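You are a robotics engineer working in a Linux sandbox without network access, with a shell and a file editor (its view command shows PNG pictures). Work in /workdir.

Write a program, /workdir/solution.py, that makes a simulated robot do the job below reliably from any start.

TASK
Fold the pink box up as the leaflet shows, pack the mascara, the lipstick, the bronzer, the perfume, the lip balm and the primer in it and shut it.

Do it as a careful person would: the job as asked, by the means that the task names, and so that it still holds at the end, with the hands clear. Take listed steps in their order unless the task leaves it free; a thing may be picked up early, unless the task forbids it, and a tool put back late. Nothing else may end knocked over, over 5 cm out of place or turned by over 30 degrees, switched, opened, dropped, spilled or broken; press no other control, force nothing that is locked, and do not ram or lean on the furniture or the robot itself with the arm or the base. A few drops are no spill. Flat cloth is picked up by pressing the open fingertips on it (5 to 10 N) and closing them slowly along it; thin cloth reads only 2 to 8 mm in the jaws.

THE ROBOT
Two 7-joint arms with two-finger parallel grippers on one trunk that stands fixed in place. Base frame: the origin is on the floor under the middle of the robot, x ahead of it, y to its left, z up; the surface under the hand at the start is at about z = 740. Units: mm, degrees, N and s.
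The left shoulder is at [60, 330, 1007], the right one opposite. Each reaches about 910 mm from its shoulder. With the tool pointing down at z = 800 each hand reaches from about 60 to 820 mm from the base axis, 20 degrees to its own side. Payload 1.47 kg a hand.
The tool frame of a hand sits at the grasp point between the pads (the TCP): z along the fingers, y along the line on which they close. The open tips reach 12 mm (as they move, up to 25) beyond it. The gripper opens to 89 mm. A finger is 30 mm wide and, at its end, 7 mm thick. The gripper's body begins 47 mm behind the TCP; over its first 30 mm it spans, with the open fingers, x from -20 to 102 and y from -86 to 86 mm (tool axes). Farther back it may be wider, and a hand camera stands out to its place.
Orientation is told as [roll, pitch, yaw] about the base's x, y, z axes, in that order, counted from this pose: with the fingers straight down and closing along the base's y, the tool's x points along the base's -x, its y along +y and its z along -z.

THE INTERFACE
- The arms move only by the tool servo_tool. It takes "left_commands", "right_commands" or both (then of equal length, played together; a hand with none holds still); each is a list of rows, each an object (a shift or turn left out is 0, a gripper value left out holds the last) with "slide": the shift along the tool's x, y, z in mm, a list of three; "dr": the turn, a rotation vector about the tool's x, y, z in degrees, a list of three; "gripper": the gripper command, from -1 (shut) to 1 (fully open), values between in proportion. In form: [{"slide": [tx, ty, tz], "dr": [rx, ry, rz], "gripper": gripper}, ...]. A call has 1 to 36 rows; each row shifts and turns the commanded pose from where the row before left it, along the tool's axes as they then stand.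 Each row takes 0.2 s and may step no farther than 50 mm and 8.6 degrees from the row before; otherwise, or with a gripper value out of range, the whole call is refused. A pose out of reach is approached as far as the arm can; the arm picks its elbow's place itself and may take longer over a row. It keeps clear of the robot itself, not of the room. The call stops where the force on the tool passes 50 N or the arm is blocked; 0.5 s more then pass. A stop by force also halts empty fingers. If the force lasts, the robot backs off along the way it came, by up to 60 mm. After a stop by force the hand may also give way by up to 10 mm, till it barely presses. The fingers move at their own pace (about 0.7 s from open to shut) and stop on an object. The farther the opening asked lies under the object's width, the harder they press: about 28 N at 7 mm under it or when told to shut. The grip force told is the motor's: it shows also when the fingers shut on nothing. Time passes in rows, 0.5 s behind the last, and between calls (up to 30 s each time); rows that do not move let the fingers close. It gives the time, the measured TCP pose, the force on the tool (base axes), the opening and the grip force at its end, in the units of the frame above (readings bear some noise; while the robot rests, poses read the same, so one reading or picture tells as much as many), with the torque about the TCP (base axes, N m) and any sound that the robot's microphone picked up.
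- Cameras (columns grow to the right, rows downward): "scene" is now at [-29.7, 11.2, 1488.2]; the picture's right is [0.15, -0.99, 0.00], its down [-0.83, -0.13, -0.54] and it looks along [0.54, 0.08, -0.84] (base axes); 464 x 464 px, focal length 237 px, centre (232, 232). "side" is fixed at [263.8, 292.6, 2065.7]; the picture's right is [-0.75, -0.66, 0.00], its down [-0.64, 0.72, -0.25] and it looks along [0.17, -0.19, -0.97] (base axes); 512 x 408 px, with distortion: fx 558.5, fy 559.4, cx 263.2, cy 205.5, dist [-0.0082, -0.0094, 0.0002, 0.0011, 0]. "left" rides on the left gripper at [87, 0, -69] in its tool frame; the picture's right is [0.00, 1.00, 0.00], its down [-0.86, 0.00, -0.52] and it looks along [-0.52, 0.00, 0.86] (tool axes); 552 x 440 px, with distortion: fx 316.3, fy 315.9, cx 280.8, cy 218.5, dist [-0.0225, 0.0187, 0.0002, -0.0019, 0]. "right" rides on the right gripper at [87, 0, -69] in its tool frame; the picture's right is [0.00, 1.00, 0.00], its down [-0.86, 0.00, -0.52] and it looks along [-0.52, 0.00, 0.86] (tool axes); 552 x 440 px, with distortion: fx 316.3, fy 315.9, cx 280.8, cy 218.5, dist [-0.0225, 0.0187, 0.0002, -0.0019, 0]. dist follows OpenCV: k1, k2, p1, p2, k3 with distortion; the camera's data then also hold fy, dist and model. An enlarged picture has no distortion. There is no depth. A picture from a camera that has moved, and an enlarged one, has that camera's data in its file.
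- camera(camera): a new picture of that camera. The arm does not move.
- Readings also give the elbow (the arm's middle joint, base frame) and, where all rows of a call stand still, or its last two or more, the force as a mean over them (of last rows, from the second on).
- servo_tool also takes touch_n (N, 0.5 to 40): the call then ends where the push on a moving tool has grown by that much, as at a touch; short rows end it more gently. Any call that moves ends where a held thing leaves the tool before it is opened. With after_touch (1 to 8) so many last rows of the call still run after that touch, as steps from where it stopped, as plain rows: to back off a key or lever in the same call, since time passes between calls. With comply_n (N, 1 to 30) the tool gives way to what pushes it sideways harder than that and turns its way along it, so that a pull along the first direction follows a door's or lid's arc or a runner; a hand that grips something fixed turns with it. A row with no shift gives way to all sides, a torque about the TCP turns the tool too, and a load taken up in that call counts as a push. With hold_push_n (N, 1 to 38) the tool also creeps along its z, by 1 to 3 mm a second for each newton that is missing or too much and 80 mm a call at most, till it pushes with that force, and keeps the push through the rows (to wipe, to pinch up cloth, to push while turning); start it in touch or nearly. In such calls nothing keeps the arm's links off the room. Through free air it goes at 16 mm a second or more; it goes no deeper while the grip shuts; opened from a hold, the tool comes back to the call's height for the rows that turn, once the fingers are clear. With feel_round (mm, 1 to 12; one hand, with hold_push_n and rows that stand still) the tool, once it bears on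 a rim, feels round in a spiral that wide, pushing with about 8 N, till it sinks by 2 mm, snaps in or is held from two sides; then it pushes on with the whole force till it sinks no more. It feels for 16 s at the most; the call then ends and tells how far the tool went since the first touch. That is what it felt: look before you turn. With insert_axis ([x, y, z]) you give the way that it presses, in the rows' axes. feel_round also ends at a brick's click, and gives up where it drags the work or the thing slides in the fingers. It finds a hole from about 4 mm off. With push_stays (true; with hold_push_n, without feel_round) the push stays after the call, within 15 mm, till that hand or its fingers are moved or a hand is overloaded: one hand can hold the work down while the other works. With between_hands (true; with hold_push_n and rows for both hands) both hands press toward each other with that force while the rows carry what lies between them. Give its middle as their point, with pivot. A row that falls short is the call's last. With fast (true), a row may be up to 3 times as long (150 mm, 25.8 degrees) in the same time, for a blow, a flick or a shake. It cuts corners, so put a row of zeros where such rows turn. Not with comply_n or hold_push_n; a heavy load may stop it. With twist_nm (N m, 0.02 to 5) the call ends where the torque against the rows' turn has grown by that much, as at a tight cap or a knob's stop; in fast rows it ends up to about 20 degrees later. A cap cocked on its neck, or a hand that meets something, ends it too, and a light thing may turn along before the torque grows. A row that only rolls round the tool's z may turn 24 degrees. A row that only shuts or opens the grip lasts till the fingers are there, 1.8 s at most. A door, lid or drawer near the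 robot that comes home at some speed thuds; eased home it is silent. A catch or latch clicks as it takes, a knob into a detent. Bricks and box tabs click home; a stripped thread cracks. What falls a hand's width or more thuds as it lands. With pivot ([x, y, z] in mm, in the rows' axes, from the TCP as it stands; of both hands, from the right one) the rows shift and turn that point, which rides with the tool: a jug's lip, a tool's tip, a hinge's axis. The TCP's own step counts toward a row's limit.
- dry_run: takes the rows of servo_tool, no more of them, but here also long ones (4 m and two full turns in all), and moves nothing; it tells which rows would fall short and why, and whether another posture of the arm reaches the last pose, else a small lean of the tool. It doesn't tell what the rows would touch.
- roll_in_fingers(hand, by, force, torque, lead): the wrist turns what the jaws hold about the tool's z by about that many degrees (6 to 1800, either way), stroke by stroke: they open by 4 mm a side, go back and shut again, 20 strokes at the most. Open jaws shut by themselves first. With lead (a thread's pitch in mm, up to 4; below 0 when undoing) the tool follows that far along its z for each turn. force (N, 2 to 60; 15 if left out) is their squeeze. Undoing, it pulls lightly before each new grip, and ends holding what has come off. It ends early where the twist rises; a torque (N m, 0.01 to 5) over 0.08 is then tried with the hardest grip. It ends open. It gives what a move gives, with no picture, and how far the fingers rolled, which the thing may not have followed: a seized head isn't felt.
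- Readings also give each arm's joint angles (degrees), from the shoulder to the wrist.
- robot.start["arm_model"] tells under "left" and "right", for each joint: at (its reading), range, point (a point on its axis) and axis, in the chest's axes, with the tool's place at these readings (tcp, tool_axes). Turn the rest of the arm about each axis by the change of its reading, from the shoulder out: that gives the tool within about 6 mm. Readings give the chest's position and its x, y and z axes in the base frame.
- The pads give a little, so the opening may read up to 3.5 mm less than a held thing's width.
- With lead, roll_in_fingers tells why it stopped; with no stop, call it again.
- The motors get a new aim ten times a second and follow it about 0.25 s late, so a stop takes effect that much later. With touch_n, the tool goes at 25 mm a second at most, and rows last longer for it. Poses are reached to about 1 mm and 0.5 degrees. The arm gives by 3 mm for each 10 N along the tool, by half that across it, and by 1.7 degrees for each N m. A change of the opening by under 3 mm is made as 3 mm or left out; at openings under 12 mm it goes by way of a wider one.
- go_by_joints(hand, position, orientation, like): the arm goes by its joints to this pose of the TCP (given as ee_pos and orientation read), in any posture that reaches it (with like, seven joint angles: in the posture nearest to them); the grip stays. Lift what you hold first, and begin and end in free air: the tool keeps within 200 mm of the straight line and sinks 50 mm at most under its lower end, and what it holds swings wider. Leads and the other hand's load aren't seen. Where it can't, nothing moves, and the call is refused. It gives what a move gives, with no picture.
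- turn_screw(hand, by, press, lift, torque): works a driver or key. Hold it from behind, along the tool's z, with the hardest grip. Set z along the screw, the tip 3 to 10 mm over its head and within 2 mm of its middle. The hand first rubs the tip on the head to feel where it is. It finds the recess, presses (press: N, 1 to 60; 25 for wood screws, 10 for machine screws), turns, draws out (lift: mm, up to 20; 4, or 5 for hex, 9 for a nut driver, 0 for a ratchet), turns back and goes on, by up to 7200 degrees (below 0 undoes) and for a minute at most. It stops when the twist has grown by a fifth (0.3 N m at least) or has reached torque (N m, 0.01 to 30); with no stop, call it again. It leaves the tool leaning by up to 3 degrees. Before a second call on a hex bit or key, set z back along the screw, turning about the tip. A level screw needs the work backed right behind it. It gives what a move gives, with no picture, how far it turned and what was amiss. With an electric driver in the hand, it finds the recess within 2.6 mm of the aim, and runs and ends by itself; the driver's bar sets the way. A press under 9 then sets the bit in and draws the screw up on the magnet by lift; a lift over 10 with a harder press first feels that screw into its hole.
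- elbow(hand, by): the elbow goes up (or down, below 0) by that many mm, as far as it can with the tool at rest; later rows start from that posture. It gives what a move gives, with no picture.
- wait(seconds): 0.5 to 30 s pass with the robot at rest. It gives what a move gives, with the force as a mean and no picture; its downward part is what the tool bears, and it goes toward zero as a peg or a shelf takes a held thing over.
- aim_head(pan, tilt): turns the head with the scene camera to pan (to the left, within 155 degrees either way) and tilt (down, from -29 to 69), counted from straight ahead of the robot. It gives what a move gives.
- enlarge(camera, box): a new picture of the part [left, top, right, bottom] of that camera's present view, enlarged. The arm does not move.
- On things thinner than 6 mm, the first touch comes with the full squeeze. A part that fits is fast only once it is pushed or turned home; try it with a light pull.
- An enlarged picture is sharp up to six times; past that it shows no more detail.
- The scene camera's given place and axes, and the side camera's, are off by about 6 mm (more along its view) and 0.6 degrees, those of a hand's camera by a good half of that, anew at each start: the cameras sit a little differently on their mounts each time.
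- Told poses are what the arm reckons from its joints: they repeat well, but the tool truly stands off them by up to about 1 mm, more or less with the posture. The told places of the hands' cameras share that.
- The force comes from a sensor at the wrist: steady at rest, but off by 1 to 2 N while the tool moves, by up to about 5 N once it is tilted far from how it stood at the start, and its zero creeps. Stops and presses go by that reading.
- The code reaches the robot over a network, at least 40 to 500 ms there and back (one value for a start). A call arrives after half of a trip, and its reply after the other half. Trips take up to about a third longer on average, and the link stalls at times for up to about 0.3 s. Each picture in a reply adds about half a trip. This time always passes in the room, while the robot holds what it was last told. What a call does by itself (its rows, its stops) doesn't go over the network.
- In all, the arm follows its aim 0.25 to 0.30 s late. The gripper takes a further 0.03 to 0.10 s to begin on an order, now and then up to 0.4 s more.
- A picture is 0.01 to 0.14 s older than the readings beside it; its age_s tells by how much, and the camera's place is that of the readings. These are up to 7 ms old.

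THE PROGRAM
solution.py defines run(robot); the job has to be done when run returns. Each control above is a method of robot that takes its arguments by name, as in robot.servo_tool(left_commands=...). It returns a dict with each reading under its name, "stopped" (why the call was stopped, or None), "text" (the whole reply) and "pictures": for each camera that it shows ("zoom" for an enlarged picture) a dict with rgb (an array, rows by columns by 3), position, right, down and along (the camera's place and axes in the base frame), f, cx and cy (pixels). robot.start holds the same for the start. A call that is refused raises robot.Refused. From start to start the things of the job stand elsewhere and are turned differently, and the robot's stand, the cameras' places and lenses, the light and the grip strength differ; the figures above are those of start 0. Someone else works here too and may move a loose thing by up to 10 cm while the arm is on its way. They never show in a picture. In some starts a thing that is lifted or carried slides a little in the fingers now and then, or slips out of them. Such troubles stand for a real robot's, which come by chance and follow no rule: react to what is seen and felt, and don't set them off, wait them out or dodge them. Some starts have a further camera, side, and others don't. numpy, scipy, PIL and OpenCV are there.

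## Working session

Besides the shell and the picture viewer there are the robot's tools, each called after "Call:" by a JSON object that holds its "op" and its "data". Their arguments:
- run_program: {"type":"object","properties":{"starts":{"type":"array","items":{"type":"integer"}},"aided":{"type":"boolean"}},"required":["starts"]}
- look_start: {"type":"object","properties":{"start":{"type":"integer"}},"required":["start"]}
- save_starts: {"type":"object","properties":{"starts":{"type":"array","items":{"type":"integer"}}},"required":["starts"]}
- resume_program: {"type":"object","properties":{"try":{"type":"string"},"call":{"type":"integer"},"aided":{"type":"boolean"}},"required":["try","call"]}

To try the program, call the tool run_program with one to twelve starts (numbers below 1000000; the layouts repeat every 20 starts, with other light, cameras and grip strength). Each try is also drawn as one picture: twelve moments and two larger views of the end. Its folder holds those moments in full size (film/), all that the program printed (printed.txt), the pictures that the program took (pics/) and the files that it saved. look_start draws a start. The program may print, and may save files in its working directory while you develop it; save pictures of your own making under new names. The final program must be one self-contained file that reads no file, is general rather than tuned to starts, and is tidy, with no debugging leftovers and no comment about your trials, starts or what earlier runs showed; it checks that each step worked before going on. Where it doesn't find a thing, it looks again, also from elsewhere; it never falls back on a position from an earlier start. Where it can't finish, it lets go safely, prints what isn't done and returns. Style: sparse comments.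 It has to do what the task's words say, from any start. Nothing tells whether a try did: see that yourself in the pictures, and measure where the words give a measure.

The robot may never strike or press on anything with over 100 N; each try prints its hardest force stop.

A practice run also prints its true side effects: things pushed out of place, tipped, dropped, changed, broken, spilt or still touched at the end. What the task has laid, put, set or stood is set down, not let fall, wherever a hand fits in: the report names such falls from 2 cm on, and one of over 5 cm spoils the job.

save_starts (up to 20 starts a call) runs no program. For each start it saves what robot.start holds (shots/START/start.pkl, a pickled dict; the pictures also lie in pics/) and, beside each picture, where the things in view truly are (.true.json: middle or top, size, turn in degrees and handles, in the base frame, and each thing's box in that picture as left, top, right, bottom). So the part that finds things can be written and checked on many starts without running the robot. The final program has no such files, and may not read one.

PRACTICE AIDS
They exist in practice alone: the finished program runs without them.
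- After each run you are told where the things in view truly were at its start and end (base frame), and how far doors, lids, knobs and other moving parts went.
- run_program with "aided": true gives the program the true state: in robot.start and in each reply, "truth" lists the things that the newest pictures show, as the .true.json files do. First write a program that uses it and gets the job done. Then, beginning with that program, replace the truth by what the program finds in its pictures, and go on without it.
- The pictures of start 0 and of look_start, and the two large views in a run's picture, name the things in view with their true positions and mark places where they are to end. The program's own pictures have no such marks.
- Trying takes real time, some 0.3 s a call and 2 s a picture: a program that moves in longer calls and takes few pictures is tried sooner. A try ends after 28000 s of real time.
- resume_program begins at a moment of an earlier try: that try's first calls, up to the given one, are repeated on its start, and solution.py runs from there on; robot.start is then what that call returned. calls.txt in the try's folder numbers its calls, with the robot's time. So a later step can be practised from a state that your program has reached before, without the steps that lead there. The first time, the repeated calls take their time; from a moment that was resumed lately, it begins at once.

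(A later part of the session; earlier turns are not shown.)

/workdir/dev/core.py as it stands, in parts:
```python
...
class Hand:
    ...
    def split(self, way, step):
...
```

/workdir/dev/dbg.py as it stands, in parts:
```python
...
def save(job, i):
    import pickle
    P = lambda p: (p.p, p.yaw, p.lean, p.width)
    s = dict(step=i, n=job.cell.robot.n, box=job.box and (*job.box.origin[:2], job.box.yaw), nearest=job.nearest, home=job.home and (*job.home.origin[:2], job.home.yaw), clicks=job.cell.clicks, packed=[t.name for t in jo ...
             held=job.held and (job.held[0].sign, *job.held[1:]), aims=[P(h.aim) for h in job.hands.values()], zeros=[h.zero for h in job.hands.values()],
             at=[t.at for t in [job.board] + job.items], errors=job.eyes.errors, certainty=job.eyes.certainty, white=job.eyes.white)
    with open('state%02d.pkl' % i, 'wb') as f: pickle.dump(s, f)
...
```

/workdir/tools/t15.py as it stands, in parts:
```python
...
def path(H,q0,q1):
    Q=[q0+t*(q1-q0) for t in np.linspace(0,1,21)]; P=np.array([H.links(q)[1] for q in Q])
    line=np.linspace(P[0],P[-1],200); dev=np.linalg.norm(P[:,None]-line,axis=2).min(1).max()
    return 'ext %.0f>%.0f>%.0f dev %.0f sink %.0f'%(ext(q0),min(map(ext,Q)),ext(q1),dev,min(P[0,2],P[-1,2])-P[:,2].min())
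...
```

Call:
{"op": "run_program", "data": {"starts": [342,645,746,948,1259,443], "aided": true}}

```text
start 342: the program ran to its end; ended at 765 s after 446 calls; force stops 0; side effects: none; picture: runs/077_start342/film.png
truly, at the start (base frame, mm): pink box middle [483.0, 103.0, 741.0], turned -93.0 degrees; mascara middle [555.0, -119.0, 757.0], turned -87.0 degrees; pink box inside top [484.0, 103.0, 743.0], turned -93.0 degrees; lipstick middle [630.0, -104.0, 758.0], turned -87.0 degrees; bronzer middle [464.0, -98.0, 757.0], turned -87.0 degrees; perfume middle [635.0, -198.0, 761.0], turned -87.0 degrees; lip balm middle [537.0, -214.0, 758.0], turned -87.0 degrees; primer middle [466.0, -194.0, 760.0], turned -87.0 degrees; pink box front wall middle [390.0, 108.0, 741.0], turned to -0.0 degrees (shut 90.0, open 0.0); pink box wall top middle [365.0, 109.0, 741.0], turned to -0.0 degrees (shut 90.0, open 0.0); pink box right front ear middle [381.0, -15.0, 741.0], turned to -0.0 degrees (shut 90.0, open 0.0); pink box inner wall middle [340.0, 111.0, 741.0], turned to -0.0 degrees (shut 90.0, open 0.0); pink box right side middle [476.0, -20.0, 741.0], turned to 0.0 degrees (shut 90.0, open 0.0); small work board middle [544.0, -150.0, 744.0], turned -87.0 degrees; pink box left front ear middle [394.0, 231.0, 741.0], turned to -0.0 degrees (shut 90.0, open 0.0); pink box back wall middle [576.0, 98.0, 741.0], turned to -0.0 degrees (shut 90.0, open 0.0)
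truly, at the end (base frame, mm): pink box middle [395.0, 219.0, 741.0], turned -89.0 degrees; mascara middle [432.0, 258.0, 752.0], turned -89.0 degrees; pink box inside top [397.0, 219.0, 743.0], turned -89.0 degrees; lipstick middle [431.0, 168.0, 753.0], turned -89.0 degrees; bronzer middle [377.0, 283.0, 752.0], turned -46.0 degrees; perfume middle [380.0, 236.0, 756.0], turned 1.0 degrees; lip balm middle [378.0, 193.0, 753.0], turned -56.0 degrees; primer middle [378.0, 152.0, 755.0], turned -46.0 degrees; pink box right lid wing middle [401.0, 121.0, 769.0], turned to 88.8 degrees (shut 90.0, open 0.0); pink box right side middle [397.0, 117.0, 763.0], turned to 90.3 degrees (shut 90.0, open 0.0); pink box left lid wing middle [398.0, 316.0, 769.0], turned to 88.7 degrees (shut 90.0, open 0.0); pink box left side middle [394.0, 320.0, 763.0], turned to 89.0 degrees (shut 90.0, open 0.0); pink box right back ear middle [465.0, 143.0, 763.0], turned to 89.4 degrees (shut 90.0, open 0.0); pink box left back ear middle [462.0, 297.0, 763.0], turned to 89.3 degrees (shut 90.0, open 0.0); pink box right front ear middle [328.0, 143.0, 763.0], turned to 89.5 degrees (shut 90.0, open 0.0); pink box left front ear middle [326.0, 292.0, 763.0], turned to 89.5 degrees (shut 90.0, open 0.0)
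truly, parts that move: pink box front wall turns from 90 (shut) to 0 (open) degrees: -0 at the start, -0 to 90.7 on the way, 89.3 at the end; pink box wall top turns from 90 (shut) to 0 (open) degrees: -0 at the start, -3.2 to 88.4 on the way, 88.3 at the end; pink box right front ear turns from 90 (shut) to 0 (open) degrees: -0 at the start, -11.8 to 172 on the way, 89.5 at the end; pink box inner wall turns from 90 (shut) to 0 (open) degrees: -0 at the start, -4.2 to 111.3 on the way, 90.7 at the end; pink box right side turns from 90 (shut) to 0 (open) degrees: 0 at the start, 0 to 140.7 on the way, 90.3 at the end; pink box left front ear turns from 90 (shut) to 0 (open) degrees: -0 at the start, -11.7 to 172 on the way, 89.5 at the end; pink box back wall turns from 90 (shut) to 0 (open) degrees: -0 at the start, -0.1 to 90.6 on the way, 87 at the end; pink box lid turns from 90 (shut) to 0 (open) degrees: 0 at the start, 0 to 92.7 on the way, 92.7 at the end
The box is folded, packed and shut.

start 645: the program ran to its end; ended at 934 s after 438 calls; force stops 0; side effects: none; picture: runs/077_start645/film.png
truly, at the start (base frame, mm): pink box middle [494.0, 175.0, 741.0], turned -73.0 degrees; mascara middle [503.0, -167.0, 757.0], turned 124.0 degrees; pink box inside top [496.0, 175.0, 743.0], turned -73.0 degrees; lipstick middle [447.0, -220.0, 758.0], turned 124.0 degrees; bronzer middle [592.0, -138.0, 757.0], turned 124.0 degrees; perfume middle [394.0, -142.0, 761.0], turned 124.0 degrees; lip balm middle [468.0, -77.0, 758.0], turned 124.0 degrees; primer middle [539.0, -57.0, 760.0], turned 124.0 degrees; pink box front wall middle [405.0, 147.0, 741.0], turned to -0.0 degrees (shut 90.0, open 0.0); pink box wall top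 middle [381.0, 139.0, 741.0], turned to -0.0 degrees (shut 90.0, open 0.0); pink box right front ear middle [440.0, 29.0, 741.0], turned to -0.0 degrees (shut 90.0, open 0.0); pink box inner wall middle [358.0, 132.0, 741.0], turned to 0.0 degrees (shut 90.0, open 0.0); pink box right side middle [531.0, 57.0, 741.0], turned to 0.0 degrees (shut 90.0, open 0.0); small work board middle [496.0, -136.0, 744.0], turned 124.0 degrees; pink box back wall middle [583.0, 203.0, 741.0], turned to -0.0 degrees (shut 90.0, open 0.0); pink box right back ear middle [619.0, 85.0, 741.0], turned to 0.0 degrees (shut 90.0, open 0.0)
truly, at the end (base frame, mm): pink box middle [397.0, 217.0, 741.0], turned -90.0 degrees; mascara middle [433.0, 257.0, 752.0], turned -90.0 degrees; pink box inside top [399.0, 217.0, 743.0], turned -90.0 degrees; lipstick middle [432.0, 168.0, 753.0], turned -90.0 degrees; bronzer middle [378.0, 282.0, 752.0], turned 165.0 degrees; perfume middle [378.0, 233.0, 756.0], turned -180.0 degrees; lip balm middle [379.0, 190.0, 753.0], turned 165.0 degrees; primer middle [379.0, 150.0, 755.0], turned 164.0 degrees; pink box right lid wing middle [402.0, 121.0, 769.0], turned to 90.8 degrees (shut 90.0, open 0.0); pink box right side middle [398.0, 116.0, 763.0], turned to 90.3 degrees (shut 90.0, open 0.0); pink box left lid wing middle [401.0, 314.0, 769.0], turned to 90.3 degrees (shut 90.0, open 0.0); pink box left side middle [397.0, 319.0, 763.0], turned to 89.0 degrees (shut 90.0, open 0.0); pink box right back ear middle [466.0, 141.0, 763.0], turned to 89.4 degrees (shut 90.0, open 0.0); pink box left back ear middle [465.0, 295.0, 763.0], turned to 89.4 degrees (shut 90.0, open 0.0); pink box right front ear middle [329.0, 143.0, 763.0], turned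 to 89.5 degrees (shut 90.0, open 0.0); pink box left front ear middle [328.0, 292.0, 763.0], turned to 89.5 degrees (shut 90.0, open 0.0)
truly, parts that move: pink box front wall turns from 90 (shut) to 0 (open) degrees: -0 at the start, -0 to 90.7 on the way, 89.3 at the end; pink box wall top turns from 90 (shut) to 0 (open) degrees: -0 at the start, -0 to 87.3 on the way, 87.2 at the end; pink box right front ear turns from 90 (shut) to 0 (open) degrees: -0 at the start, -11.9 to 172 on the way, 89.5 at the end; pink box inner wall turns from 90 (shut) to 0 (open) degrees: 0 at the start, -1.4 to 110.8 on the way, 91.8 at the end; pink box right side turns from 90 (shut) to 0 (open) degrees: 0 at the start, 0 to 140.8 on the way, 90.3 at the end; pink box back wall turns from 90 (shut) to 0 (open) degrees: -0 at the start, -0.1 to 90.6 on the way, 87 at the end; pink box right back ear turns from 90 (shut) to 0 (open) degrees: 0 at the start, -11.9 to 172 on the way, 89.4 at the end; pink box lid turns from 90 (shut) to 0 (open) degrees: 0 at the start, 0 to 92.8 on the way, 92.8 at the end
The box is folded, packed and shut.

start 746: the program ran to its end; ended at 750 s after 436 calls; force stops 0; side effects: none; picture: runs/077_start746/film.png
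truly, at the start (base frame, mm): pink box middle [509.0, 135.0, 741.0], turned -99.0 degrees; mascara middle [538.0, -193.0, 757.0], turned 170.0 degrees; pink box inside top [511.0, 134.0, 743.0], turned -99.0 degrees; lipstick middle [537.0, -270.0, 758.0], turned 170.0 degrees; bronzer middle [579.0, -109.0, 757.0], turned 170.0 degrees; perfume middle [444.0, -254.0, 761.0], turned 170.0 degrees; lip balm middle [449.0, -156.0, 758.0], turned 170.0 degrees; primer middle [485.0, -91.0, 760.0], turned 170.0 degrees; small work board middle [511.0, -176.0, 744.0], turned 170.0 degrees; pink box right front ear middle [396.0, 27.0, 741.0], turned to -0.0 degrees (shut 90.0, open 0.0); pink box wall top middle [392.0, 152.0, 741.0], turned to -0.0 degrees (shut 90.0, open 0.0); pink box front wall middle [417.0, 149.0, 741.0], turned to -0.0 degrees (shut 90.0, open 0.0); pink box inner wall middle [368.0, 156.0, 741.0], turned to 0.0 degrees (shut 90.0, open 0.0); pink box right side middle [491.0, 13.0, 741.0], turned to 0.0 degrees (shut 90.0, open 0.0); pink box left front ear middle [434.0, 271.0, 741.0], turned to -0.0 degrees (shut 90.0, open 0.0); pink box right back ear middle [582.0, -1.0, 741.0], turned to 0.0 degrees (shut 90.0, open 0.0)
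truly, at the end (base frame, mm): pink box middle [408.0, 222.0, 741.0], turned -89.0 degrees; mascara middle [445.0, 262.0, 752.0], turned -89.0 degrees; pink box inside top [410.0, 222.0, 743.0], turned -89.0 degrees; lipstick middle [446.0, 170.0, 753.0], turned -89.0 degrees; bronzer middle [391.0, 281.0, 752.0], turned -149.0 degrees; perfume middle [392.0, 234.0, 756.0], turned -179.0 degrees; lip balm middle [391.0, 194.0, 753.0], turned -149.0 degrees; primer middle [392.0, 155.0, 755.0], turned -149.0 degrees; pink box left lid wing middle [412.0, 320.0, 768.0], turned to 88.5 degrees (shut 90.0, open 0.0); pink box right lid wing middle [414.0, 125.0, 768.0], turned to 89.0 degrees (shut 90.0, open 0.0); pink box left side middle [407.0, 324.0, 763.0], turned to 89.1 degrees (shut 90.0, open 0.0); pink box right side middle [410.0, 121.0, 763.0], turned to 90.4 degrees (shut 90.0, open 0.0); pink box left back ear middle [476.0, 301.0, 763.0], turned to 89.3 degrees (shut 90.0, open 0.0); pink box right back ear middle [478.0, 146.0, 763.0], turned to 89.4 degrees (shut 90.0, open 0.0); pink box left front ear middle [339.0, 296.0, 763.0], turned to 89.5 degrees (shut 90.0, open 0.0); pink box right front ear middle [341.0, 147.0, 763.0], turned to 89.5 degrees (shut 90.0, open 0.0)
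truly, parts that move: pink box right front ear turns from 90 (shut) to 0 (open) degrees: -0 at the start, -10.7 to 172 on the way, 89.5 at the end; pink box wall top turns from 90 (shut) to 0 (open) degrees: -0 at the start, -4.3 to 89.1 on the way, 89 at the end; pink box front wall turns from 90 (shut) to 0 (open) degrees: -0 at the start, -0 to 90.7 on the way, 89.3 at the end; pink box inner wall turns from 90 (shut) to 0 (open) degrees: 0 at the start, -5.4 to 110 on the way, 90 at the end; pink box right side turns from 90 (shut) to 0 (open) degrees: 0 at the start, 0 to 140.2 on the way, 90.4 at the end; pink box left front ear turns from 90 (shut) to 0 (open) degrees: -0 at the start, -11.9 to 172 on the way, 89.5 at the end; pink box right back ear turns from 90 (shut) to 0 (open) degrees: 0 at the start, -10.7 to 172 on the way, 89.4 at the end; pink box back wall turns from 90 (shut) to 0 (open) degrees: -0 at the start, -0.1 to 90.6 on the way, 87 at the end
The box is folded, packed and shut.

start 948: the program ran to its end; ended at 765 s after 466 calls; force stops 0; side effects: none; picture: runs/077_start948/film.png
truly, at the start (base frame, mm): pink box middle [489.0, 184.0, 741.0], turned -75.0 degrees; mascara middle [470.0, -104.0, 757.0], turned -98.0 degrees; pink box inside top [490.0, 185.0, 743.0], turned -75.0 degrees; lipstick middle [547.0, -103.0, 758.0], turned -98.0 degrees; bronzer middle [385.0, -65.0, 757.0], turned -98.0 degrees; perfume middle [533.0, -196.0, 761.0], turned -98.0 degrees; lip balm middle [435.0, -194.0, 758.0], turned -98.0 degrees; primer middle [369.0, -160.0, 760.0], turned -98.0 degrees; pink box front wall middle [399.0, 160.0, 741.0], turned to -0.0 degrees (shut 90.0, open 0.0); pink box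 wall top middle [375.0, 154.0, 741.0], turned to -0.0 degrees (shut 90.0, open 0.0); small work board middle [454.0, -132.0, 744.0], turned -98.0 degrees; pink box inner wall middle [351.0, 148.0, 741.0], turned to 0.0 degrees (shut 90.0, open 0.0); pink box right front ear middle [428.0, 41.0, 741.0], turned to -0.0 degrees (shut 90.0, open 0.0); pink box right side middle [521.0, 65.0, 741.0], turned to 0.0 degrees (shut 90.0, open 0.0); pink box left front ear middle [365.0, 279.0, 741.0], turned to -0.0 degrees (shut 90.0, open 0.0); pink box back wall middle [579.0, 209.0, 741.0], turned to -0.0 degrees (shut 90.0, open 0.0)
truly, at the end (base frame, mm): pink box middle [394.0, 217.0, 741.0], turned -89.0 degrees; mascara middle [429.0, 258.0, 752.0], turned -89.0 degrees; pink box inside top [395.0, 217.0, 743.0], turned -89.0 degrees; lipstick middle [430.0, 167.0, 753.0], turned -89.0 degrees; bronzer middle [374.0, 281.0, 752.0], turned -56.0 degrees; perfume middle [374.0, 233.0, 756.0], turned 1.0 degrees; primer middle [378.0, 147.0, 755.0], turned -58.0 degrees; pink box right lid wing middle [400.0, 119.0, 768.0], turned to 88.5 degrees (shut 90.0, open 0.0); pink box left lid wing middle [396.0, 314.0, 768.0], turned to 88.9 degrees (shut 90.0, open 0.0); pink box right side middle [396.0, 115.0, 763.0], turned to 90.4 degrees (shut 90.0, open 0.0); pink box left side middle [392.0, 318.0, 763.0], turned to 89.1 degrees (shut 90.0, open 0.0); pink box left back ear middle [461.0, 295.0, 763.0], turned to 89.5 degrees (shut 90.0, open 0.0); pink box right back ear middle [464.0, 141.0, 763.0], turned to 89.4 degrees (shut 90.0, open 0.0); pink box right front ear middle [327.0, 141.0, 763.0], turned to 89.5 degrees (shut 90.0, open 0.0); pink box left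 front ear middle [324.0, 290.0, 763.0], turned to 89.5 degrees (shut 90.0, open 0.0); small work board middle [454.0, -132.0, 744.0], turned -98.0 degrees
truly, parts that move: pink box front wall turns from 90 (shut) to 0 (open) degrees: -0 at the start, -0 to 90.6 on the way, 89.3 at the end; pink box wall top turns from 90 (shut) to 0 (open) degrees: -0 at the start, -0 to 85.3 on the way, 85.3 at the end; pink box inner wall turns from 90 (shut) to 0 (open) degrees: 0 at the start, -1.5 to 111.2 on the way, 93.8 at the end; pink box right front ear turns from 90 (shut) to 0 (open) degrees: -0 at the start, -12.5 to 172 on the way, 89.5 at the end; pink box right side turns from 90 (shut) to 0 (open) degrees: 0 at the start, 0 to 141.1 on the way, 90.4 at the end; pink box left front ear turns from 90 (shut) to 0 (open) degrees: -0 at the start, -12.4 to 172 on the way, 89.5 at the end; pink box back wall turns from 90 (shut) to 0 (open) degrees: -0 at the start, -0.1 to 90.6 on the way, 87.1 at the end; pink box lid turns from 90 (shut) to 0 (open) degrees: 0 at the start, 0 to 93.2 on the way, 93.2 at the end
The box is folded, packed and shut.

start 1259: the program ran to its end; ended at 796 s after 452 calls; force stops 0; side effects: none; picture: runs/077_start1259/film.png
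truly, at the start (base frame, mm): pink box middle [455.0, 162.0, 741.0], turned -58.0 degrees; mascara middle [472.0, -128.0, 757.0], turned 9.0 degrees; pink box inside top [456.0, 163.0, 743.0], turned -58.0 degrees; lipstick middle [447.0, -55.0, 758.0], turned 9.0 degrees; bronzer middle [460.0, -221.0, 757.0], turned 9.0 degrees; perfume middle [540.0, -40.0, 761.0], turned 9.0 degrees; lip balm middle [568.0, -134.0, 758.0], turned 9.0 degrees; primer middle [555.0, -207.0, 760.0], turned 9.0 degrees; pink box right side middle [520.0, 58.0, 741.0], turned to 0.0 degrees (shut 90.0, open 0.0); pink box front wall middle [376.0, 113.0, 741.0], turned to -0.0 degrees (shut 90.0, open 0.0); pink box right front ear middle [438.0, 8.0, 741.0], turned to -0.0 degrees (shut 90.0, open 0.0); pink box wall top middle [354.0, 100.0, 741.0], turned to -0.0 degrees (shut 90.0, open 0.0); pink box inner wall middle [334.0, 88.0, 741.0], turned to 0.0 degrees (shut 90.0, open 0.0); pink box right back ear middle [598.0, 107.0, 741.0], turned to 0.0 degrees (shut 90.0, open 0.0); pink box back wall middle [534.0, 211.0, 741.0], turned to -0.0 degrees (shut 90.0, open 0.0); pink box left side middle [390.0, 267.0, 741.0], turned to 0.0 degrees (shut 90.0, open 0.0)
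truly, at the end (base frame, mm): pink box middle [399.0, 219.0, 741.0], turned -89.0 degrees; mascara middle [434.0, 259.0, 752.0], turned 91.0 degrees; pink box inside top [401.0, 219.0, 743.0], turned -89.0 degrees; lipstick middle [437.0, 169.0, 753.0], turned 91.0 degrees; bronzer middle [380.0, 283.0, 752.0], turned 48.0 degrees; perfume middle [382.0, 235.0, 756.0], turned 1.0 degrees; lip balm middle [381.0, 193.0, 753.0], turned 50.0 degrees; primer middle [384.0, 153.0, 755.0], turned 49.0 degrees; pink box right lid wing middle [405.0, 122.0, 769.0], turned to 89.1 degrees (shut 90.0, open 0.0); pink box right side middle [401.0, 117.0, 763.0], turned to 90.0 degrees (shut 90.0, open 0.0); pink box left lid wing middle [402.0, 316.0, 769.0], turned to 88.8 degrees (shut 90.0, open 0.0); pink box left side middle [397.0, 321.0, 763.0], turned to 89.0 degrees (shut 90.0, open 0.0); pink box right front ear middle [332.0, 143.0, 763.0], turned to 89.5 degrees (shut 90.0, open 0.0); pink box left back ear middle [466.0, 298.0, 763.0], turned to 89.4 degrees (shut 90.0, open 0.0); pink box left front ear middle [329.0, 292.0, 763.0], turned to 89.5 degrees (shut 90.0, open 0.0); pink box lid middle [406.0, 219.0, 785.0], turned to 92.7 degrees (shut 90.0, open 0.0)
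truly, parts that move: pink box right side turns from 90 (shut) to 0 (open) degrees: 0 at the start, 0 to 139.9 on the way, 90 at the end; pink box front wall turns from 90 (shut) to 0 (open) degrees: -0 at the start, -0 to 90.7 on the way, 89.3 at the end; pink box right front ear turns from 90 (shut) to 0 (open) degrees: -0 at the start, -10.2 to 172 on the way, 89.5 at the end; pink box wall top turns from 90 (shut) to 0 (open) degrees: -0 at the start, -0 to 86.7 on the way, 86.6 at the end; pink box inner wall turns from 90 (shut) to 0 (open) degrees: 0 at the start, -1.2 to 111.5 on the way, 92.5 at the end; pink box right back ear turns from 90 (shut) to 0 (open) degrees: 0 at the start, -10.2 to 172 on the way, 89.3 at the end; pink box back wall turns from 90 (shut) to 0 (open) degrees: -0 at the start, -0.2 to 90.6 on the way, 87 at the end; pink box left side turns from 90 (shut) to 0 (open) degrees: 0 at the start, 0 to 140.9 on the way, 89 at the end
The box is folded, packed and shut.

start 443: the program ran to its end; ended at 847 s after 443 calls; force stops 0; side effects: none; picture: runs/077_start443/film.png
truly, at the start (base frame, mm): pink box middle [484.0, 175.0, 741.0], turned -80.0 degrees; mascara middle [471.0, -51.0, 757.0], turned -84.0 degrees; pink box inside top [485.0, 175.0, 743.0], turned -80.0 degrees; lipstick middle [546.0, -32.0, 758.0], turned -84.0 degrees; bronzer middle [379.0, -34.0, 757.0], turned -84.0 degrees; perfume middle [555.0, -125.0, 761.0], turned -84.0 degrees; lip balm middle [458.0, -147.0, 758.0], turned -84.0 degrees; primer middle [386.0, -130.0, 760.0], turned -84.0 degrees; pink box back wall middle [576.0, 190.0, 741.0], turned to -0.0 degrees (shut 90.0, open 0.0); pink box left side middle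 [463.0, 296.0, 741.0], turned to 0.0 degrees (shut 90.0, open 0.0); pink box front wall middle [392.0, 159.0, 741.0], turned to -0.0 degrees (shut 90.0, open 0.0); pink box left back ear middle [555.0, 311.0, 741.0], turned to 0.0 degrees (shut 90.0, open 0.0); pink box wall top middle [367.0, 155.0, 741.0], turned to -0.0 degrees (shut 90.0, open 0.0); pink box right side middle [504.0, 53.0, 741.0], turned to 0.0 degrees (shut 90.0, open 0.0); pink box left front ear middle [369.0, 280.0, 741.0], turned to -0.0 degrees (shut 90.0, open 0.0); pink box inner wall middle [343.0, 151.0, 741.0], turned to 0.0 degrees (shut 90.0, open 0.0)
truly, at the end (base frame, mm): pink box middle [397.0, 218.0, 741.0], turned -90.0 degrees; mascara middle [435.0, 257.0, 752.0], turned -91.0 degrees; pink box inside top [399.0, 218.0, 743.0], turned -90.0 degrees; lipstick middle [433.0, 167.0, 753.0], turned -90.0 degrees; bronzer middle [379.0, 281.0, 752.0], turned -45.0 degrees; perfume middle [379.0, 234.0, 756.0], turned 0.0 degrees; lip balm middle [378.0, 192.0, 753.0], turned -34.0 degrees; primer middle [379.0, 154.0, 755.0], turned -45.0 degrees; pink box right lid wing middle [401.0, 121.0, 769.0], turned to 90.3 degrees (shut 90.0, open 0.0); pink box right side middle [396.0, 117.0, 763.0], turned to 90.2 degrees (shut 90.0, open 0.0); pink box left lid wing middle [402.0, 315.0, 769.0], turned to 89.6 degrees (shut 90.0, open 0.0); pink box left side middle [398.0, 320.0, 763.0], turned to 88.9 degrees (shut 90.0, open 0.0); small work board middle [462.0, -82.0, 744.0], turned -84.0 degrees; pink box right back ear middle [465.0, 141.0, 763.0], turned to 89.3 degrees (shut 90.0, open 0.0); pink box right front ear middle [328.0, 145.0, 763.0], turned to 89.5 degrees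 (shut 90.0, open 0.0); pink box left front ear middle [329.0, 294.0, 763.0], turned to 89.5 degrees (shut 90.0, open 0.0)
truly, parts that move: pink box back wall turns from 90 (shut) to 0 (open) degrees: -0 at the start, -0.1 to 90.6 on the way, 87 at the end; pink box left side turns from 90 (shut) to 0 (open) degrees: 0 at the start, 0 to 139.8 on the way, 88.9 at the end; pink box front wall turns from 90 (shut) to 0 (open) degrees: -0 at the start, -0 to 90.6 on the way, 89.3 at the end; pink box left back ear turns from 90 (shut) to 0 (open) degrees: 0 at the start, -9.8 to 172 on the way, 89.4 at the end; pink box wall top turns from 90 (shut) to 0 (open) degrees: -0 at the start, -0 to 83.6 on the way, 83.6 at the end; pink box right side turns from 90 (shut) to 0 (open) degrees: 0 at the start, 0 to 141.1 on the way, 90.2 at the end; pink box left front ear turns from 90 (shut) to 0 (open) degrees: -0 at the start, -9.8 to 172 on the way, 89.5 at the end; pink box inner wall turns from 90 (shut) to 0 (open) degrees: 0 at the start, -1 to 111.7 on the way, 95.4 at the end
The box is folded, packed and shut.
```

```bash
cd /workdir && cp final_v2.py solution.py && md5sum solution.py && for r in runs/077_start*; do echo == $r; grep -E 'FAILED|BAD|WON|#' $r/log.txt | grep -v "heard" | grep -v "(left hand): the held thing" | cut -c1-220; done; echo; sed -n '/STEP 8/,/STEP 10/p' runs/077_start443/log.txt | cut -c1-190
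```

```text
b3bf2730f99a95f095f4d2b2e774be57  solution.py
== runs/077_start1259
== runs/077_start342
FAILED the right hand came down on something n=299
== runs/077_start443
== runs/077_start645
== runs/077_start746
== runs/077_start948
  LOOK BAD n=5 [485.  184.5  14.8] moved [-1.1  3.1  0.1] err [-4.   0.5 -0.2] L2376 stray [0, 0, 0] 
FAILED the bronzer is not in the fingers n=352

STEP 8 the front wall n=117 t=227
    table l [-182.3  -40.6   -0.3] F [-1.1  1.8  5.5] w 0.0
    edge felt 2.1 l [-178.6  -40.4   -0.2] F [-14.6  -0.1   3.2] w 0.0
    lifted l [-143.7  -42.7   64.8] F [-0.2  0.  -0.3] w 0.0
    table l [-182.1  -39.5   -0.6] F [-1.4  0.9  4.3] w 0.0
    edge felt 1.9 l [-178.4  -38.8    0. ] F [-17.4  -0.4   4.5] w 0.0
    lifted l [-144.9  -40.1   64. ] F [-4.5  1.3  1.2] w 0.0
    up l [-130.2  -39.9   68.5] F [-4.2  2.2  2.8] w 0.0
  LOOK n=143 [462.  221.3  -0.6] moved [ 0.4 -0.7 -0.5] err [-2.  -0.7  0.1] L634 stray [0, 0, 1] Lside=54/?
      rivals [0, 0, 0]>[12, 12, 10]:634 [12, 18, 1]>[11, 20, 3]:632 [35, 25, 3]>[12, 21, 0]:638 [48, 45, 20]>[35, 42, 20]:78 [50, 50, 58]>[49, 50, 58]:-240 [90, 73, 107]>[90, 73, 107]:-325 
STEP 9 the inner wall and its tabs n=143 t=269
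    roll -78 l [-76.7  37.9  73.6] F [-4.7  5.6  1.2] w 87.2
    roll -50 l [-53.7  35.5  69.1] F [-8.   7.2  2.3] w 88.0
    roll -30 l [-30.4  32.7  57.4] F [-5.4  7.   4.7] w 88.0
    roll -21 l [-20.6  30.3  44.8] F [-5.9  6.4  8.6] w 88.5
    roll -24 l [-19.6  28.6  33.3] F [-0.4  4.4  9.6] w 88.8
    roll -33 l [-23.8  28.9  22. ] F [5.1 5.6 7.6] w 88.0
    roll -44 l [-31.8  29.2  15.3] F [7.4 7.1 5.3] w 88.0
   # stopped in row 3 (left hand): the held thing left the tool; the commanded pose is now the measured one
    turned l [-56.4  65.    9.9] F [3.1 0.5 1.4] w 85.5
    squeezed l [-71.9  66.8  14.3] F [ 3.1  1.8 -3.9] w 9.5
  LOOK n=167 [455.2 218.2  -0. ] moved [3.5 0.1 0.1] err [ 0.2  0.2 -0. ] L1240 stray [0, 0, 0] 
    top r [-67.3 -73.3  47.4] F [-2.7 -3.3 28.3] w 0.0
   # heard: click, click
    top r [-66.7 -73.3  46.6] F [-0.6 -0.7 33.5] w 0.0
  LOOK n=182 [451.4 212.4   0.7] moved [-3.8 -5.8  0.8] err [0.4 0.4 0. ] L1418 stray [0, 0, 0] top=87/84 inner=92/95 Rfear=83/90
      rivals [0, 0, 0]>[0, 0, 0]:1135 [12, 18, 1]>[12, 18, 1]:1135 [35, 25, 3]>[60, 24, 3]:1250 [48, 45, 20]>[60, 44, 22]:1239 [50, 50, 58]>[60, 46, 58]:1257 [90, 73, 107]>[89, 75, 110]:1417
STEP 10 drawing the box near n=182 t=343
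```

```bash
cd /workdir && for r in runs/07[457]_start*; do echo "$(basename $r) $(sed -n '/squeezed/,/STEP 10/p' $r/log.txt | grep -E 'squeezed|top r|heard|LOOK' | sed -E 's/LOOK.*stray \[[^]]*\]//; s/ +/ /g; s/w [0-9.]+//; s/squeezed l.*/sq/; s/# heard://' | tr '\n' '|' | cut -c1-200)"; done
```

```text
074_start10  sq| | top r [-66.9 -73. 46.5] F [-3.3 -4.2 27.9] |  click, click| top r [-66. -72.9 45.3] F [-0.3 -1. 34.2] | Lfear=85/90 Rfear=83/90|
074_start12  sq| Lfear=86/90| top r [-66.8 -74.2 47.3] F [-3. -3.8 27.6] |  click, click| top r [-66.1 -74. 45.8] F [ 0.3 -0.2 33.6] | Rfear=82/90|
074_start13  sq| | top r [-67. -73.5 46.8] F [-2.6 -4.1 27.6] |  click, click| top r [-66.4 -73.6 45.7] F [-0.6 -1. 33.9] | Rfear=82/90|
074_start15  sq| | top r [-67.3 -73.3 46.2] F [-3. -4.4 29.1] |  click, click| top r [-66.4 -73.1 44.9] F [-0.2 -1.5 34.1] | Rfear=85/90|
074_start17  sq| Lfear=86/90| top r [-67.6 -73.3 47.1] F [-3.1 -3.3 27.6] |  click, click| top r [-67.1 -73.1 45.6] F [-1.1 -2. 33.1] | Lbear=86/? Rfear=83/90|
074_start19  sq| Lfear=86/90| top r [-66.9 -73.8 47.2] F [-1.5 -2.1 26.7] |  click, click| top r [-65.9 -73.8 45.9] F [-1. -2.2 34.7] | Rfear=83/90|
074_start5  sq| Lfear=86/90| top r [-66.7 -73.6 46.3] F [-2.5 -3.8 27.7] |  click, click| top r [-66.3 -73.4 45.5] F [-1.5 -1.4 33.7] | Rfear=83/90|
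074_start9  sq| | top r [-67.8 -73.4 47. ] F [-3. -3.8 28.1] |  click, click| top r [-67. -73.4 45.9] F [-1.1 -1.3 33.1] | Rfear=82/90|
075_start30  sq| | top r [-65.9 -72.7 46.7] F [-2.9 -5. 28.9] |  click, click| top r [-65.5 -72.6 45.8] F [-1.1 -2.7 33.9] | Rfear=83/90|
075_start31  sq| Lfear=85/90| top r [-67.2 -73.1 46.6] F [-2.7 -4.5 27.9] |  click, click| top r [-66.4 -73.1 45.1] F [-0.5 -1.4 34.3] | Rfear=82/90|
075_start33  sq| Lfear=86/90| top r [-67.1 -73. 47.2] F [-3.4 -5.2 29.8] |  click, click| top r [-66.1 -73. 45.5] F [ 0.1 0.2 32.5] | Rfear=82/90|
075_start34  sq| | top r [-67.3 -73.4 46.6] F [-3.4 -4.9 29.4] |  click, click| top r [-66.5 -73.2 45.1] F [-0.4 -1.6 33.7] | Lfear=85/90 Rfear=83/90|
075_start35  sq| | top r [-67. -73.7 46.8] F [-2. -4.2 28.6] |  click, click| top r [-66.5 -73.6 45.6] F [-1.7 -2.3 34.5] | Rfear=84/90|
075_start36  sq| | top r [-67.2 -73.8 47.1] F [-2.8 -4.2 28.3] |  click, click| top r [-66.4 -73.5 45.6] F [-0.4 -1.7 34.6] | Rfear=85/90|
075_start37  sq| | top r [-67.2 -73.9 46.7] F [-3.4 -5.5 28.2] |  click, click| top r [-66.3 -73.6 45.3] F [-1. -2.6 34.4] | Rfear=82/90|
075_start38  sq| | top r [-67.1 -73.5 47. ] F [-2.3 -3. 27. ] |  click, click| top r [-66.5 -73.5 45.8] F [-0.9 -1.9 34.3] | Rfear=83/90|
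077_start1259  sq| Lfear=86/90| top r [-66.8 -73.9 46.9] F [-2.8 -4.9 27.4] |  click, click| top r [-66.3 -73.6 45.7] F [-1.6 -2.6 34.3] | Lfear=85/90 Rfear=83/90|
077_start342  sq| | top r [-67.6 -73.6 46.3] F [-2.3 -3.9 27.8] |  click, click| top r [-66.7 -73.6 45. ] F [-0.2 -1.4 32.7] | Rfear=83/90|
077_start443  sq| | top r [-67.3 -73.3 47.4] F [-2.7 -3.3 28.3] |  click, click| top r [-66.7 -73.3 46.6] F [-0.6 -0.7 33.5] | top=87/84 inner=92/95 Rfear=83/90|
077_start645  sq| Lfear=86/90| top r [-67.8 -73. 47.1] F [-3.5 -5.9 29.1] |  click, click| top r [-67. -72.7 45.9] F [-1.4 -2.1 34.8] | Rfear=83/90|
077_start746  sq| Lfear=86/90|  click, click| top r [-67.3 -73.2 45.7] F [-3.5 -3.9 28. ] | top r [-66.8 -73.1 45.2] F [-1.2 -0.8 34. ] | |
077_start948  sq| | top r [-66.6 -73.5 46.4] F [-3.8 -4.2 28.4] |  click, click| top r [-65.9 -73.2 45.3] F [-2.1 -1.6 35.1] | |
```

```bash
cd /workdir && cat > tools/retrypics.py <<'E'
import sys, glob, os, re
from PIL import Image, ImageDraw
rows=[]
for r in sys.argv[2:]:
    calls=[l.split()[3] for l in open(r+'/calls.txt') if l[0].isdigit()]
    pics=sorted(glob.glob(r+'/pics/*.png'), key=lambda f:int(os.path.basename(f).split('_')[0]))
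    shots=[i+1 for i,c in enumerate(calls) if c in('camera','enlarge')]
    pics=pics[len(pics)-len(shots):]; P=dict(zip(shots,pics))
    J=[i+1 for i,c in enumerate(calls) if c=='go_by_joints']
    for k in range(4,len(J)-1):
        if J[k+1]-J[k]<=5:
            before=min(s for s in shots if s>J[k-1]); over=min(s for s in shots if s>J[k]); mid=[s for s in shots if before<s<J[k]]
            first=min(s for s in shots if s>J[2])
            rows.append((r.split('start')[-1]+' calls between: %d'%(mid[0]-before),[P[first],P[before],P[over]]))
M=Image.new('RGB',(3*400,319*max(1,len(rows))))
for y,(t,fs) in enumerate(rows):
    for x,f in enumerate(fs): M.paste(Image.open(f).convert('RGB').resize((400,319)),(400*x,319*y))
    ImageDraw.Draw(M).text((3,319*y+3),t,fill=(255,0,0)); print(t,fs)
M.save(sys.argv[1])
E
python3 tools/retrypics.py pics/retry076.png runs/076_start*
```

```text
342 calls between: 8 ['runs/076_start342/pics/352_right.png', 'runs/076_start342/pics/357_right.png', 'runs/076_start342/pics/371_right.png']
645 calls between: 9 ['runs/076_start645/pics/357_right.png', 'runs/076_start645/pics/434_right.png', 'runs/076_start645/pics/450_right.png']
746 calls between: 9 ['runs/076_start746/pics/342_right.png', 'runs/076_start746/pics/401_right.png', 'runs/076_start746/pics/417_right.png']
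```

View /workdir/pics/retry076.png

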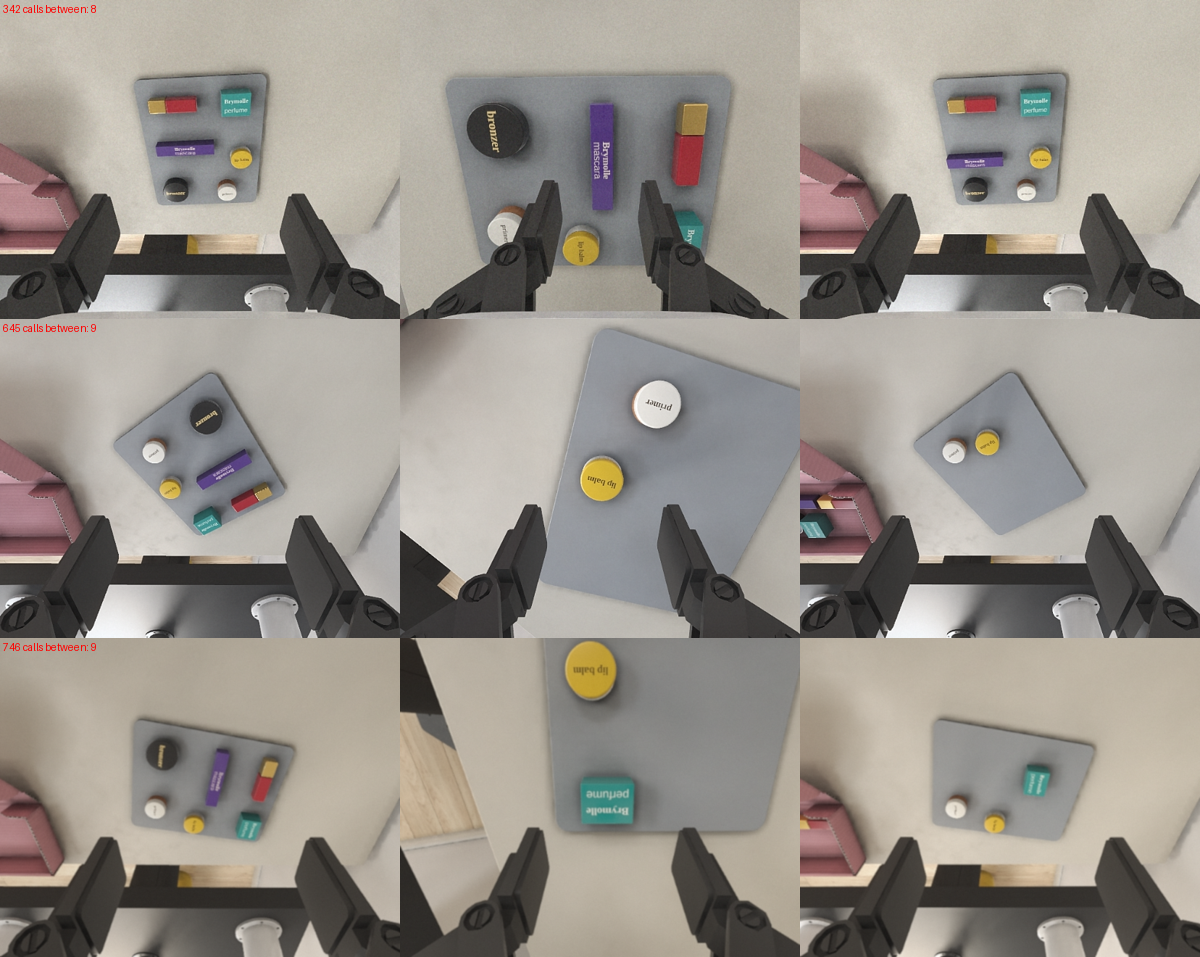

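```bash
cd /workdir && awk '$1>=165 && $1<=180 {print $1, "L", $2,$3,$4, "R", $18,$19,$20}' runs/077_start443/arms.txt; sed -n 165,182p runs/077_start443/calls.txt | tr '\n' ';'
cat > solution.py <<'E'
import numpy as np
def run(robot):
    def tell(r, tag):
        T = robot.camera(camera="scene").get("truth", []) + robot.camera(camera="left").get("truth", [])
        print(tag, r["right_ee_pos"], r["right_wrist_force"], r["stopped"], {t["name"][9:]: t["now"] for t in T if "now" in t and "wall" in t["name"]})
    tell(robot.start, "start")
    for k in range(3):
        tell(robot.servo_tool(right_commands=[{"slide": [0, 0, 1.3]}]), "deeper")
    tell(robot.servo_tool(right_commands=[{"slide": [0, 0, -6]}] * 5), "up")
E
```

```text
168 L 387.2 284.7 774.1 R 387.9 144.7 830.1
169 L 387.2 284.8 773.9 R 387.6 144.5 819.8
170 L 387.2 284.8 773.8 R 387.2 144.7 813.4
171 L 387.3 284.8 773.7 R 387.3 144.7 813.0
172 L 387.3 284.8 773.6 R 387.4 144.5 812.8
173 L 387.3 285.2 773.8 R 387.5 144.5 812.7
174 L 387.3 285.3 773.6 R 387.6 144.7 811.9
175 L 386.9 285.1 773.8 R 388.2 144.7 811.2
176 L 386.9 285.2 773.7 R 388.1 144.7 811.1
177 L 453.1 423.5 892.1 R 388.1 144.7 811.0
178 L 454.7 423.2 894.3 R 388.1 144.7 811.0
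179 L 455.0 423.3 894.0 R 383.1 137.9 816.3
165 321.6 s enlarge;166 322.0 s camera;167 322.4 s camera;168 325.2 s servo_tool;169 326.7 s servo_tool;170 328.1 s servo_tool;171 329.1 s servo_tool;172 330.2 s servo_tool;173 331.2 s servo_tool;174 332.9 s servo_tool;175 335.4 s servo_tool;176 337.0 s servo_tool;177 340.1 s servo_tool;178 341.3 s servo_tool;179 343.1 s servo_tool;180 343.4 s enlarge;181 343.8 s camera;182 344.2 s camera;
```

Call:
{"op": "resume_program", "data": {"try": "077_start443", "call": 176, "aided": true}}

```text
start 443: the program ran to its end; ended at 346 s after 14 calls; force stops 0; side effects: none; picture: runs/078_start443/film.png
truly, at the start (base frame, mm): pink box middle [484.0, 175.0, 741.0], turned -80.0 degrees; mascara middle [471.0, -51.0, 757.0], turned -84.0 degrees; pink box inside top [485.0, 175.0, 743.0], turned -80.0 degrees; lipstick middle [546.0, -32.0, 758.0], turned -84.0 degrees; bronzer middle [379.0, -34.0, 757.0], turned -84.0 degrees; perfume middle [555.0, -125.0, 761.0], turned -84.0 degrees; lip balm middle [458.0, -147.0, 758.0], turned -84.0 degrees; primer middle [386.0, -130.0, 760.0], turned -84.0 degrees; pink box back wall middle [576.0, 190.0, 741.0], turned to -0.0 degrees (shut 90.0, open 0.0); pink box left side middle [463.0, 296.0, 741.0], turned to 0.0 degrees (shut 90.0, open 0.0); pink box front wall middle [392.0, 159.0, 741.0], turned to -0.0 degrees (shut 90.0, open 0.0); pink box left back ear middle [555.0, 311.0, 741.0], turned to 0.0 degrees (shut 90.0, open 0.0); pink box wall top middle [367.0, 155.0, 741.0], turned to -0.0 degrees (shut 90.0, open 0.0); pink box right side middle [504.0, 53.0, 741.0], turned to 0.0 degrees (shut 90.0, open 0.0); pink box left front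 ear middle [369.0, 280.0, 741.0], turned to -0.0 degrees (shut 90.0, open 0.0); pink box inner wall middle [343.0, 151.0, 741.0], turned to 0.0 degrees (shut 90.0, open 0.0)
truly, at the end (base frame, mm): pink box middle [451.0, 211.0, 742.0], turned -89.0 degrees; mascara middle [471.0, -51.0, 757.0], turned -84.0 degrees; pink box inside top [453.0, 211.0, 743.0], turned -89.0 degrees; lipstick middle [546.0, -32.0, 758.0], turned -84.0 degrees; bronzer middle [379.0, -34.0, 757.0], turned -84.0 degrees; perfume middle [555.0, -125.0, 761.0], turned -84.0 degrees; lip balm middle [458.0, -147.0, 758.0], turned -84.0 degrees; primer middle [386.0, -130.0, 760.0], turned -84.0 degrees; pink box left front ear middle [382.0, 285.0, 763.0], turned to 89.5 degrees (shut 90.0, open 0.0); pink box right front ear middle [384.0, 136.0, 763.0], turned to 89.5 degrees (shut 90.0, open 0.0); pink box left side middle [450.0, 313.0, 763.0], turned to 89.1 degrees (shut 90.0, open 0.0); pink box inner wall middle [386.0, 211.0, 764.0], turned to 91.3 degrees (shut 90.0, open 0.0); pink box wall top middle [383.0, 211.0, 785.0], turned to 87.8 degrees (shut 90.0, open 0.0); pink box front wall middle [379.0, 211.0, 763.0], turned to 89.3 degrees (shut 90.0, open 0.0); pink box right side middle [452.0, 110.0, 763.0], turned to 89.1 degrees (shut 90.0, open 0.0); pink box left back ear middle [519.0, 290.0, 763.0], turned to 89.5 degrees (shut 90.0, open 0.0)
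truly, parts that move: pink box back wall turns from 90 (shut) to 0 (open) degrees: -0 at the start, -0 to -0 on the way, -0 at the end; pink box left side turns from 90 (shut) to 0 (open) degrees: 0 at the start, 0 to 139.8 on the way, 89.1 at the end; pink box front wall turns from 90 (shut) to 0 (open) degrees: -0 at the start, -0 to 90.6 on the way, 89.3 at the end; pink box left back ear turns from 90 (shut) to 0 (open) degrees: 0 at the start, -9.8 to 172 on the way, 89.5 at the end; pink box wall top turns from 90 (shut) to 0 (open) degrees: -0 at the start, -0 to 87.8 on the way, 87.8 at the end; pink box right side turns from 90 (shut) to 0 (open) degrees: 0 at the start, 0 to 141.1 on the way, 89.1 at the end; pink box left front ear turns from 90 (shut) to 0 (open) degrees: -0 at the start, -9.8 to 172 on the way, 89.5 at the end; pink box inner wall turns from 90 (shut) to 0 (open) degrees: 0 at the start, -1 to 111.7 on the way, 91.3 at the end
start [388.0, 144.7, 811.2] [-0.8, -0.7, 33.6] None {'inner wall': 96.6, 'front wall': 90.6, 'wall top': 82.4}
deeper [388.0, 144.7, 811.1] [-1.3, -1.5, 35.4] None {'inner wall': 95.2, 'front wall': 90.6, 'wall top': 83.8}
deeper [388.1, 144.7, 811.0] [-1.8, -2.2, 37.1] None {'inner wall': 93.2, 'front wall': 90.6, 'wall top': 85.8}
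deeper [388.2, 144.8, 810.8] [-2.2, -2.3, 38.4] None {'front wall': 90.6, 'inner wall': 91.5, 'wall top': 87.5}
up [382.8, 137.3, 813.0] [-0.1, 0.3, 0.3] None {'inner wall': 91.3, 'wall top': 87.8, 'front wall': 89.3}
```

```bash
cd /workdir && cp final_v2.py solution.py && cat > tools/callpics.py <<'E'
import sys, glob, os
from PIL import Image, ImageDraw
out=sys.argv[1]; ims=[]
for a in sys.argv[2:]:
    r,ns=a.split(':')
    calls=[l.split()[3] for l in open(r+'/calls.txt') if l[0].isdigit()]
    pics=sorted(glob.glob(r+'/pics/*.png'), key=lambda f:int(os.path.basename(f).split('_')[0]))
    shots=[i+1 for i,c in enumerate(calls) if c in('camera','enlarge')]
    P=dict(zip(shots,pics[len(pics)-len(shots):]))
    for n in ns.split(','):
        i=Image.open(P[int(n)]).convert('RGB'); i.thumbnail((400,400)); ImageDraw.Draw(i).text((3,3),r.split('start')[-1]+':'+n,fill=(255,0,0)); ims.append(i)
M=Image.new('RGB',(1600,400*((len(ims)+3)//4)))
for k,i in enumerate(ims): M.paste(i,(400*(k%4),400*(k//4)))
M.save(out)
E
python3 tools/callpics.py pics/m.png runs/076_start645:135,163,164,183 runs/076_start948:55,70,80,93; sed -n 136,168p runs/076_start645/calls.txt | awk '{printf "%s:%s ", $1,$2}'; echo; sed -n 56,94p runs/076_start948/calls.txt | awk '{printf "%s:%s ", $1,$2}'
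```

```text
136:291.4 137:292.2 138:296.8 139:300.0 140:306.4 141:308.6 142:311.0 143:312.2 144:313.8 145:315.2 146:317.0 147:318.6 148:320.6 149:327.5 150:330.5 151:332.1 152:333.5 153:334.7 154:335.9 155:338.3 156:340.3 157:342.5 158:345.9 159:347.9 160:350.9 161:354.1 162:358.6 163:359.1 164:359.8 165:360.5 166:364.3 167:364.7 168:365.4 
56:86.9 57:87.0 58:89.3 59:92.3 60:93.5 61:94.3 62:95.7 63:96.8 64:97.8 65:98.8 66:99.5 67:101.3 68:106.3 69:110.1 70:110.1 71:110.2 72:110.3 73:112.9 74:115.7 75:118.3 76:121.1 77:122.4 78:123.2 79:124.6 80:124.7 81:124.7 82:124.8 83:127.9 84:130.9 85:132.0 86:132.8 87:134.2 88:135.4 89:136.2 90:137.9 91:142.9 92:146.7 93:146.7 94:146.8 
```

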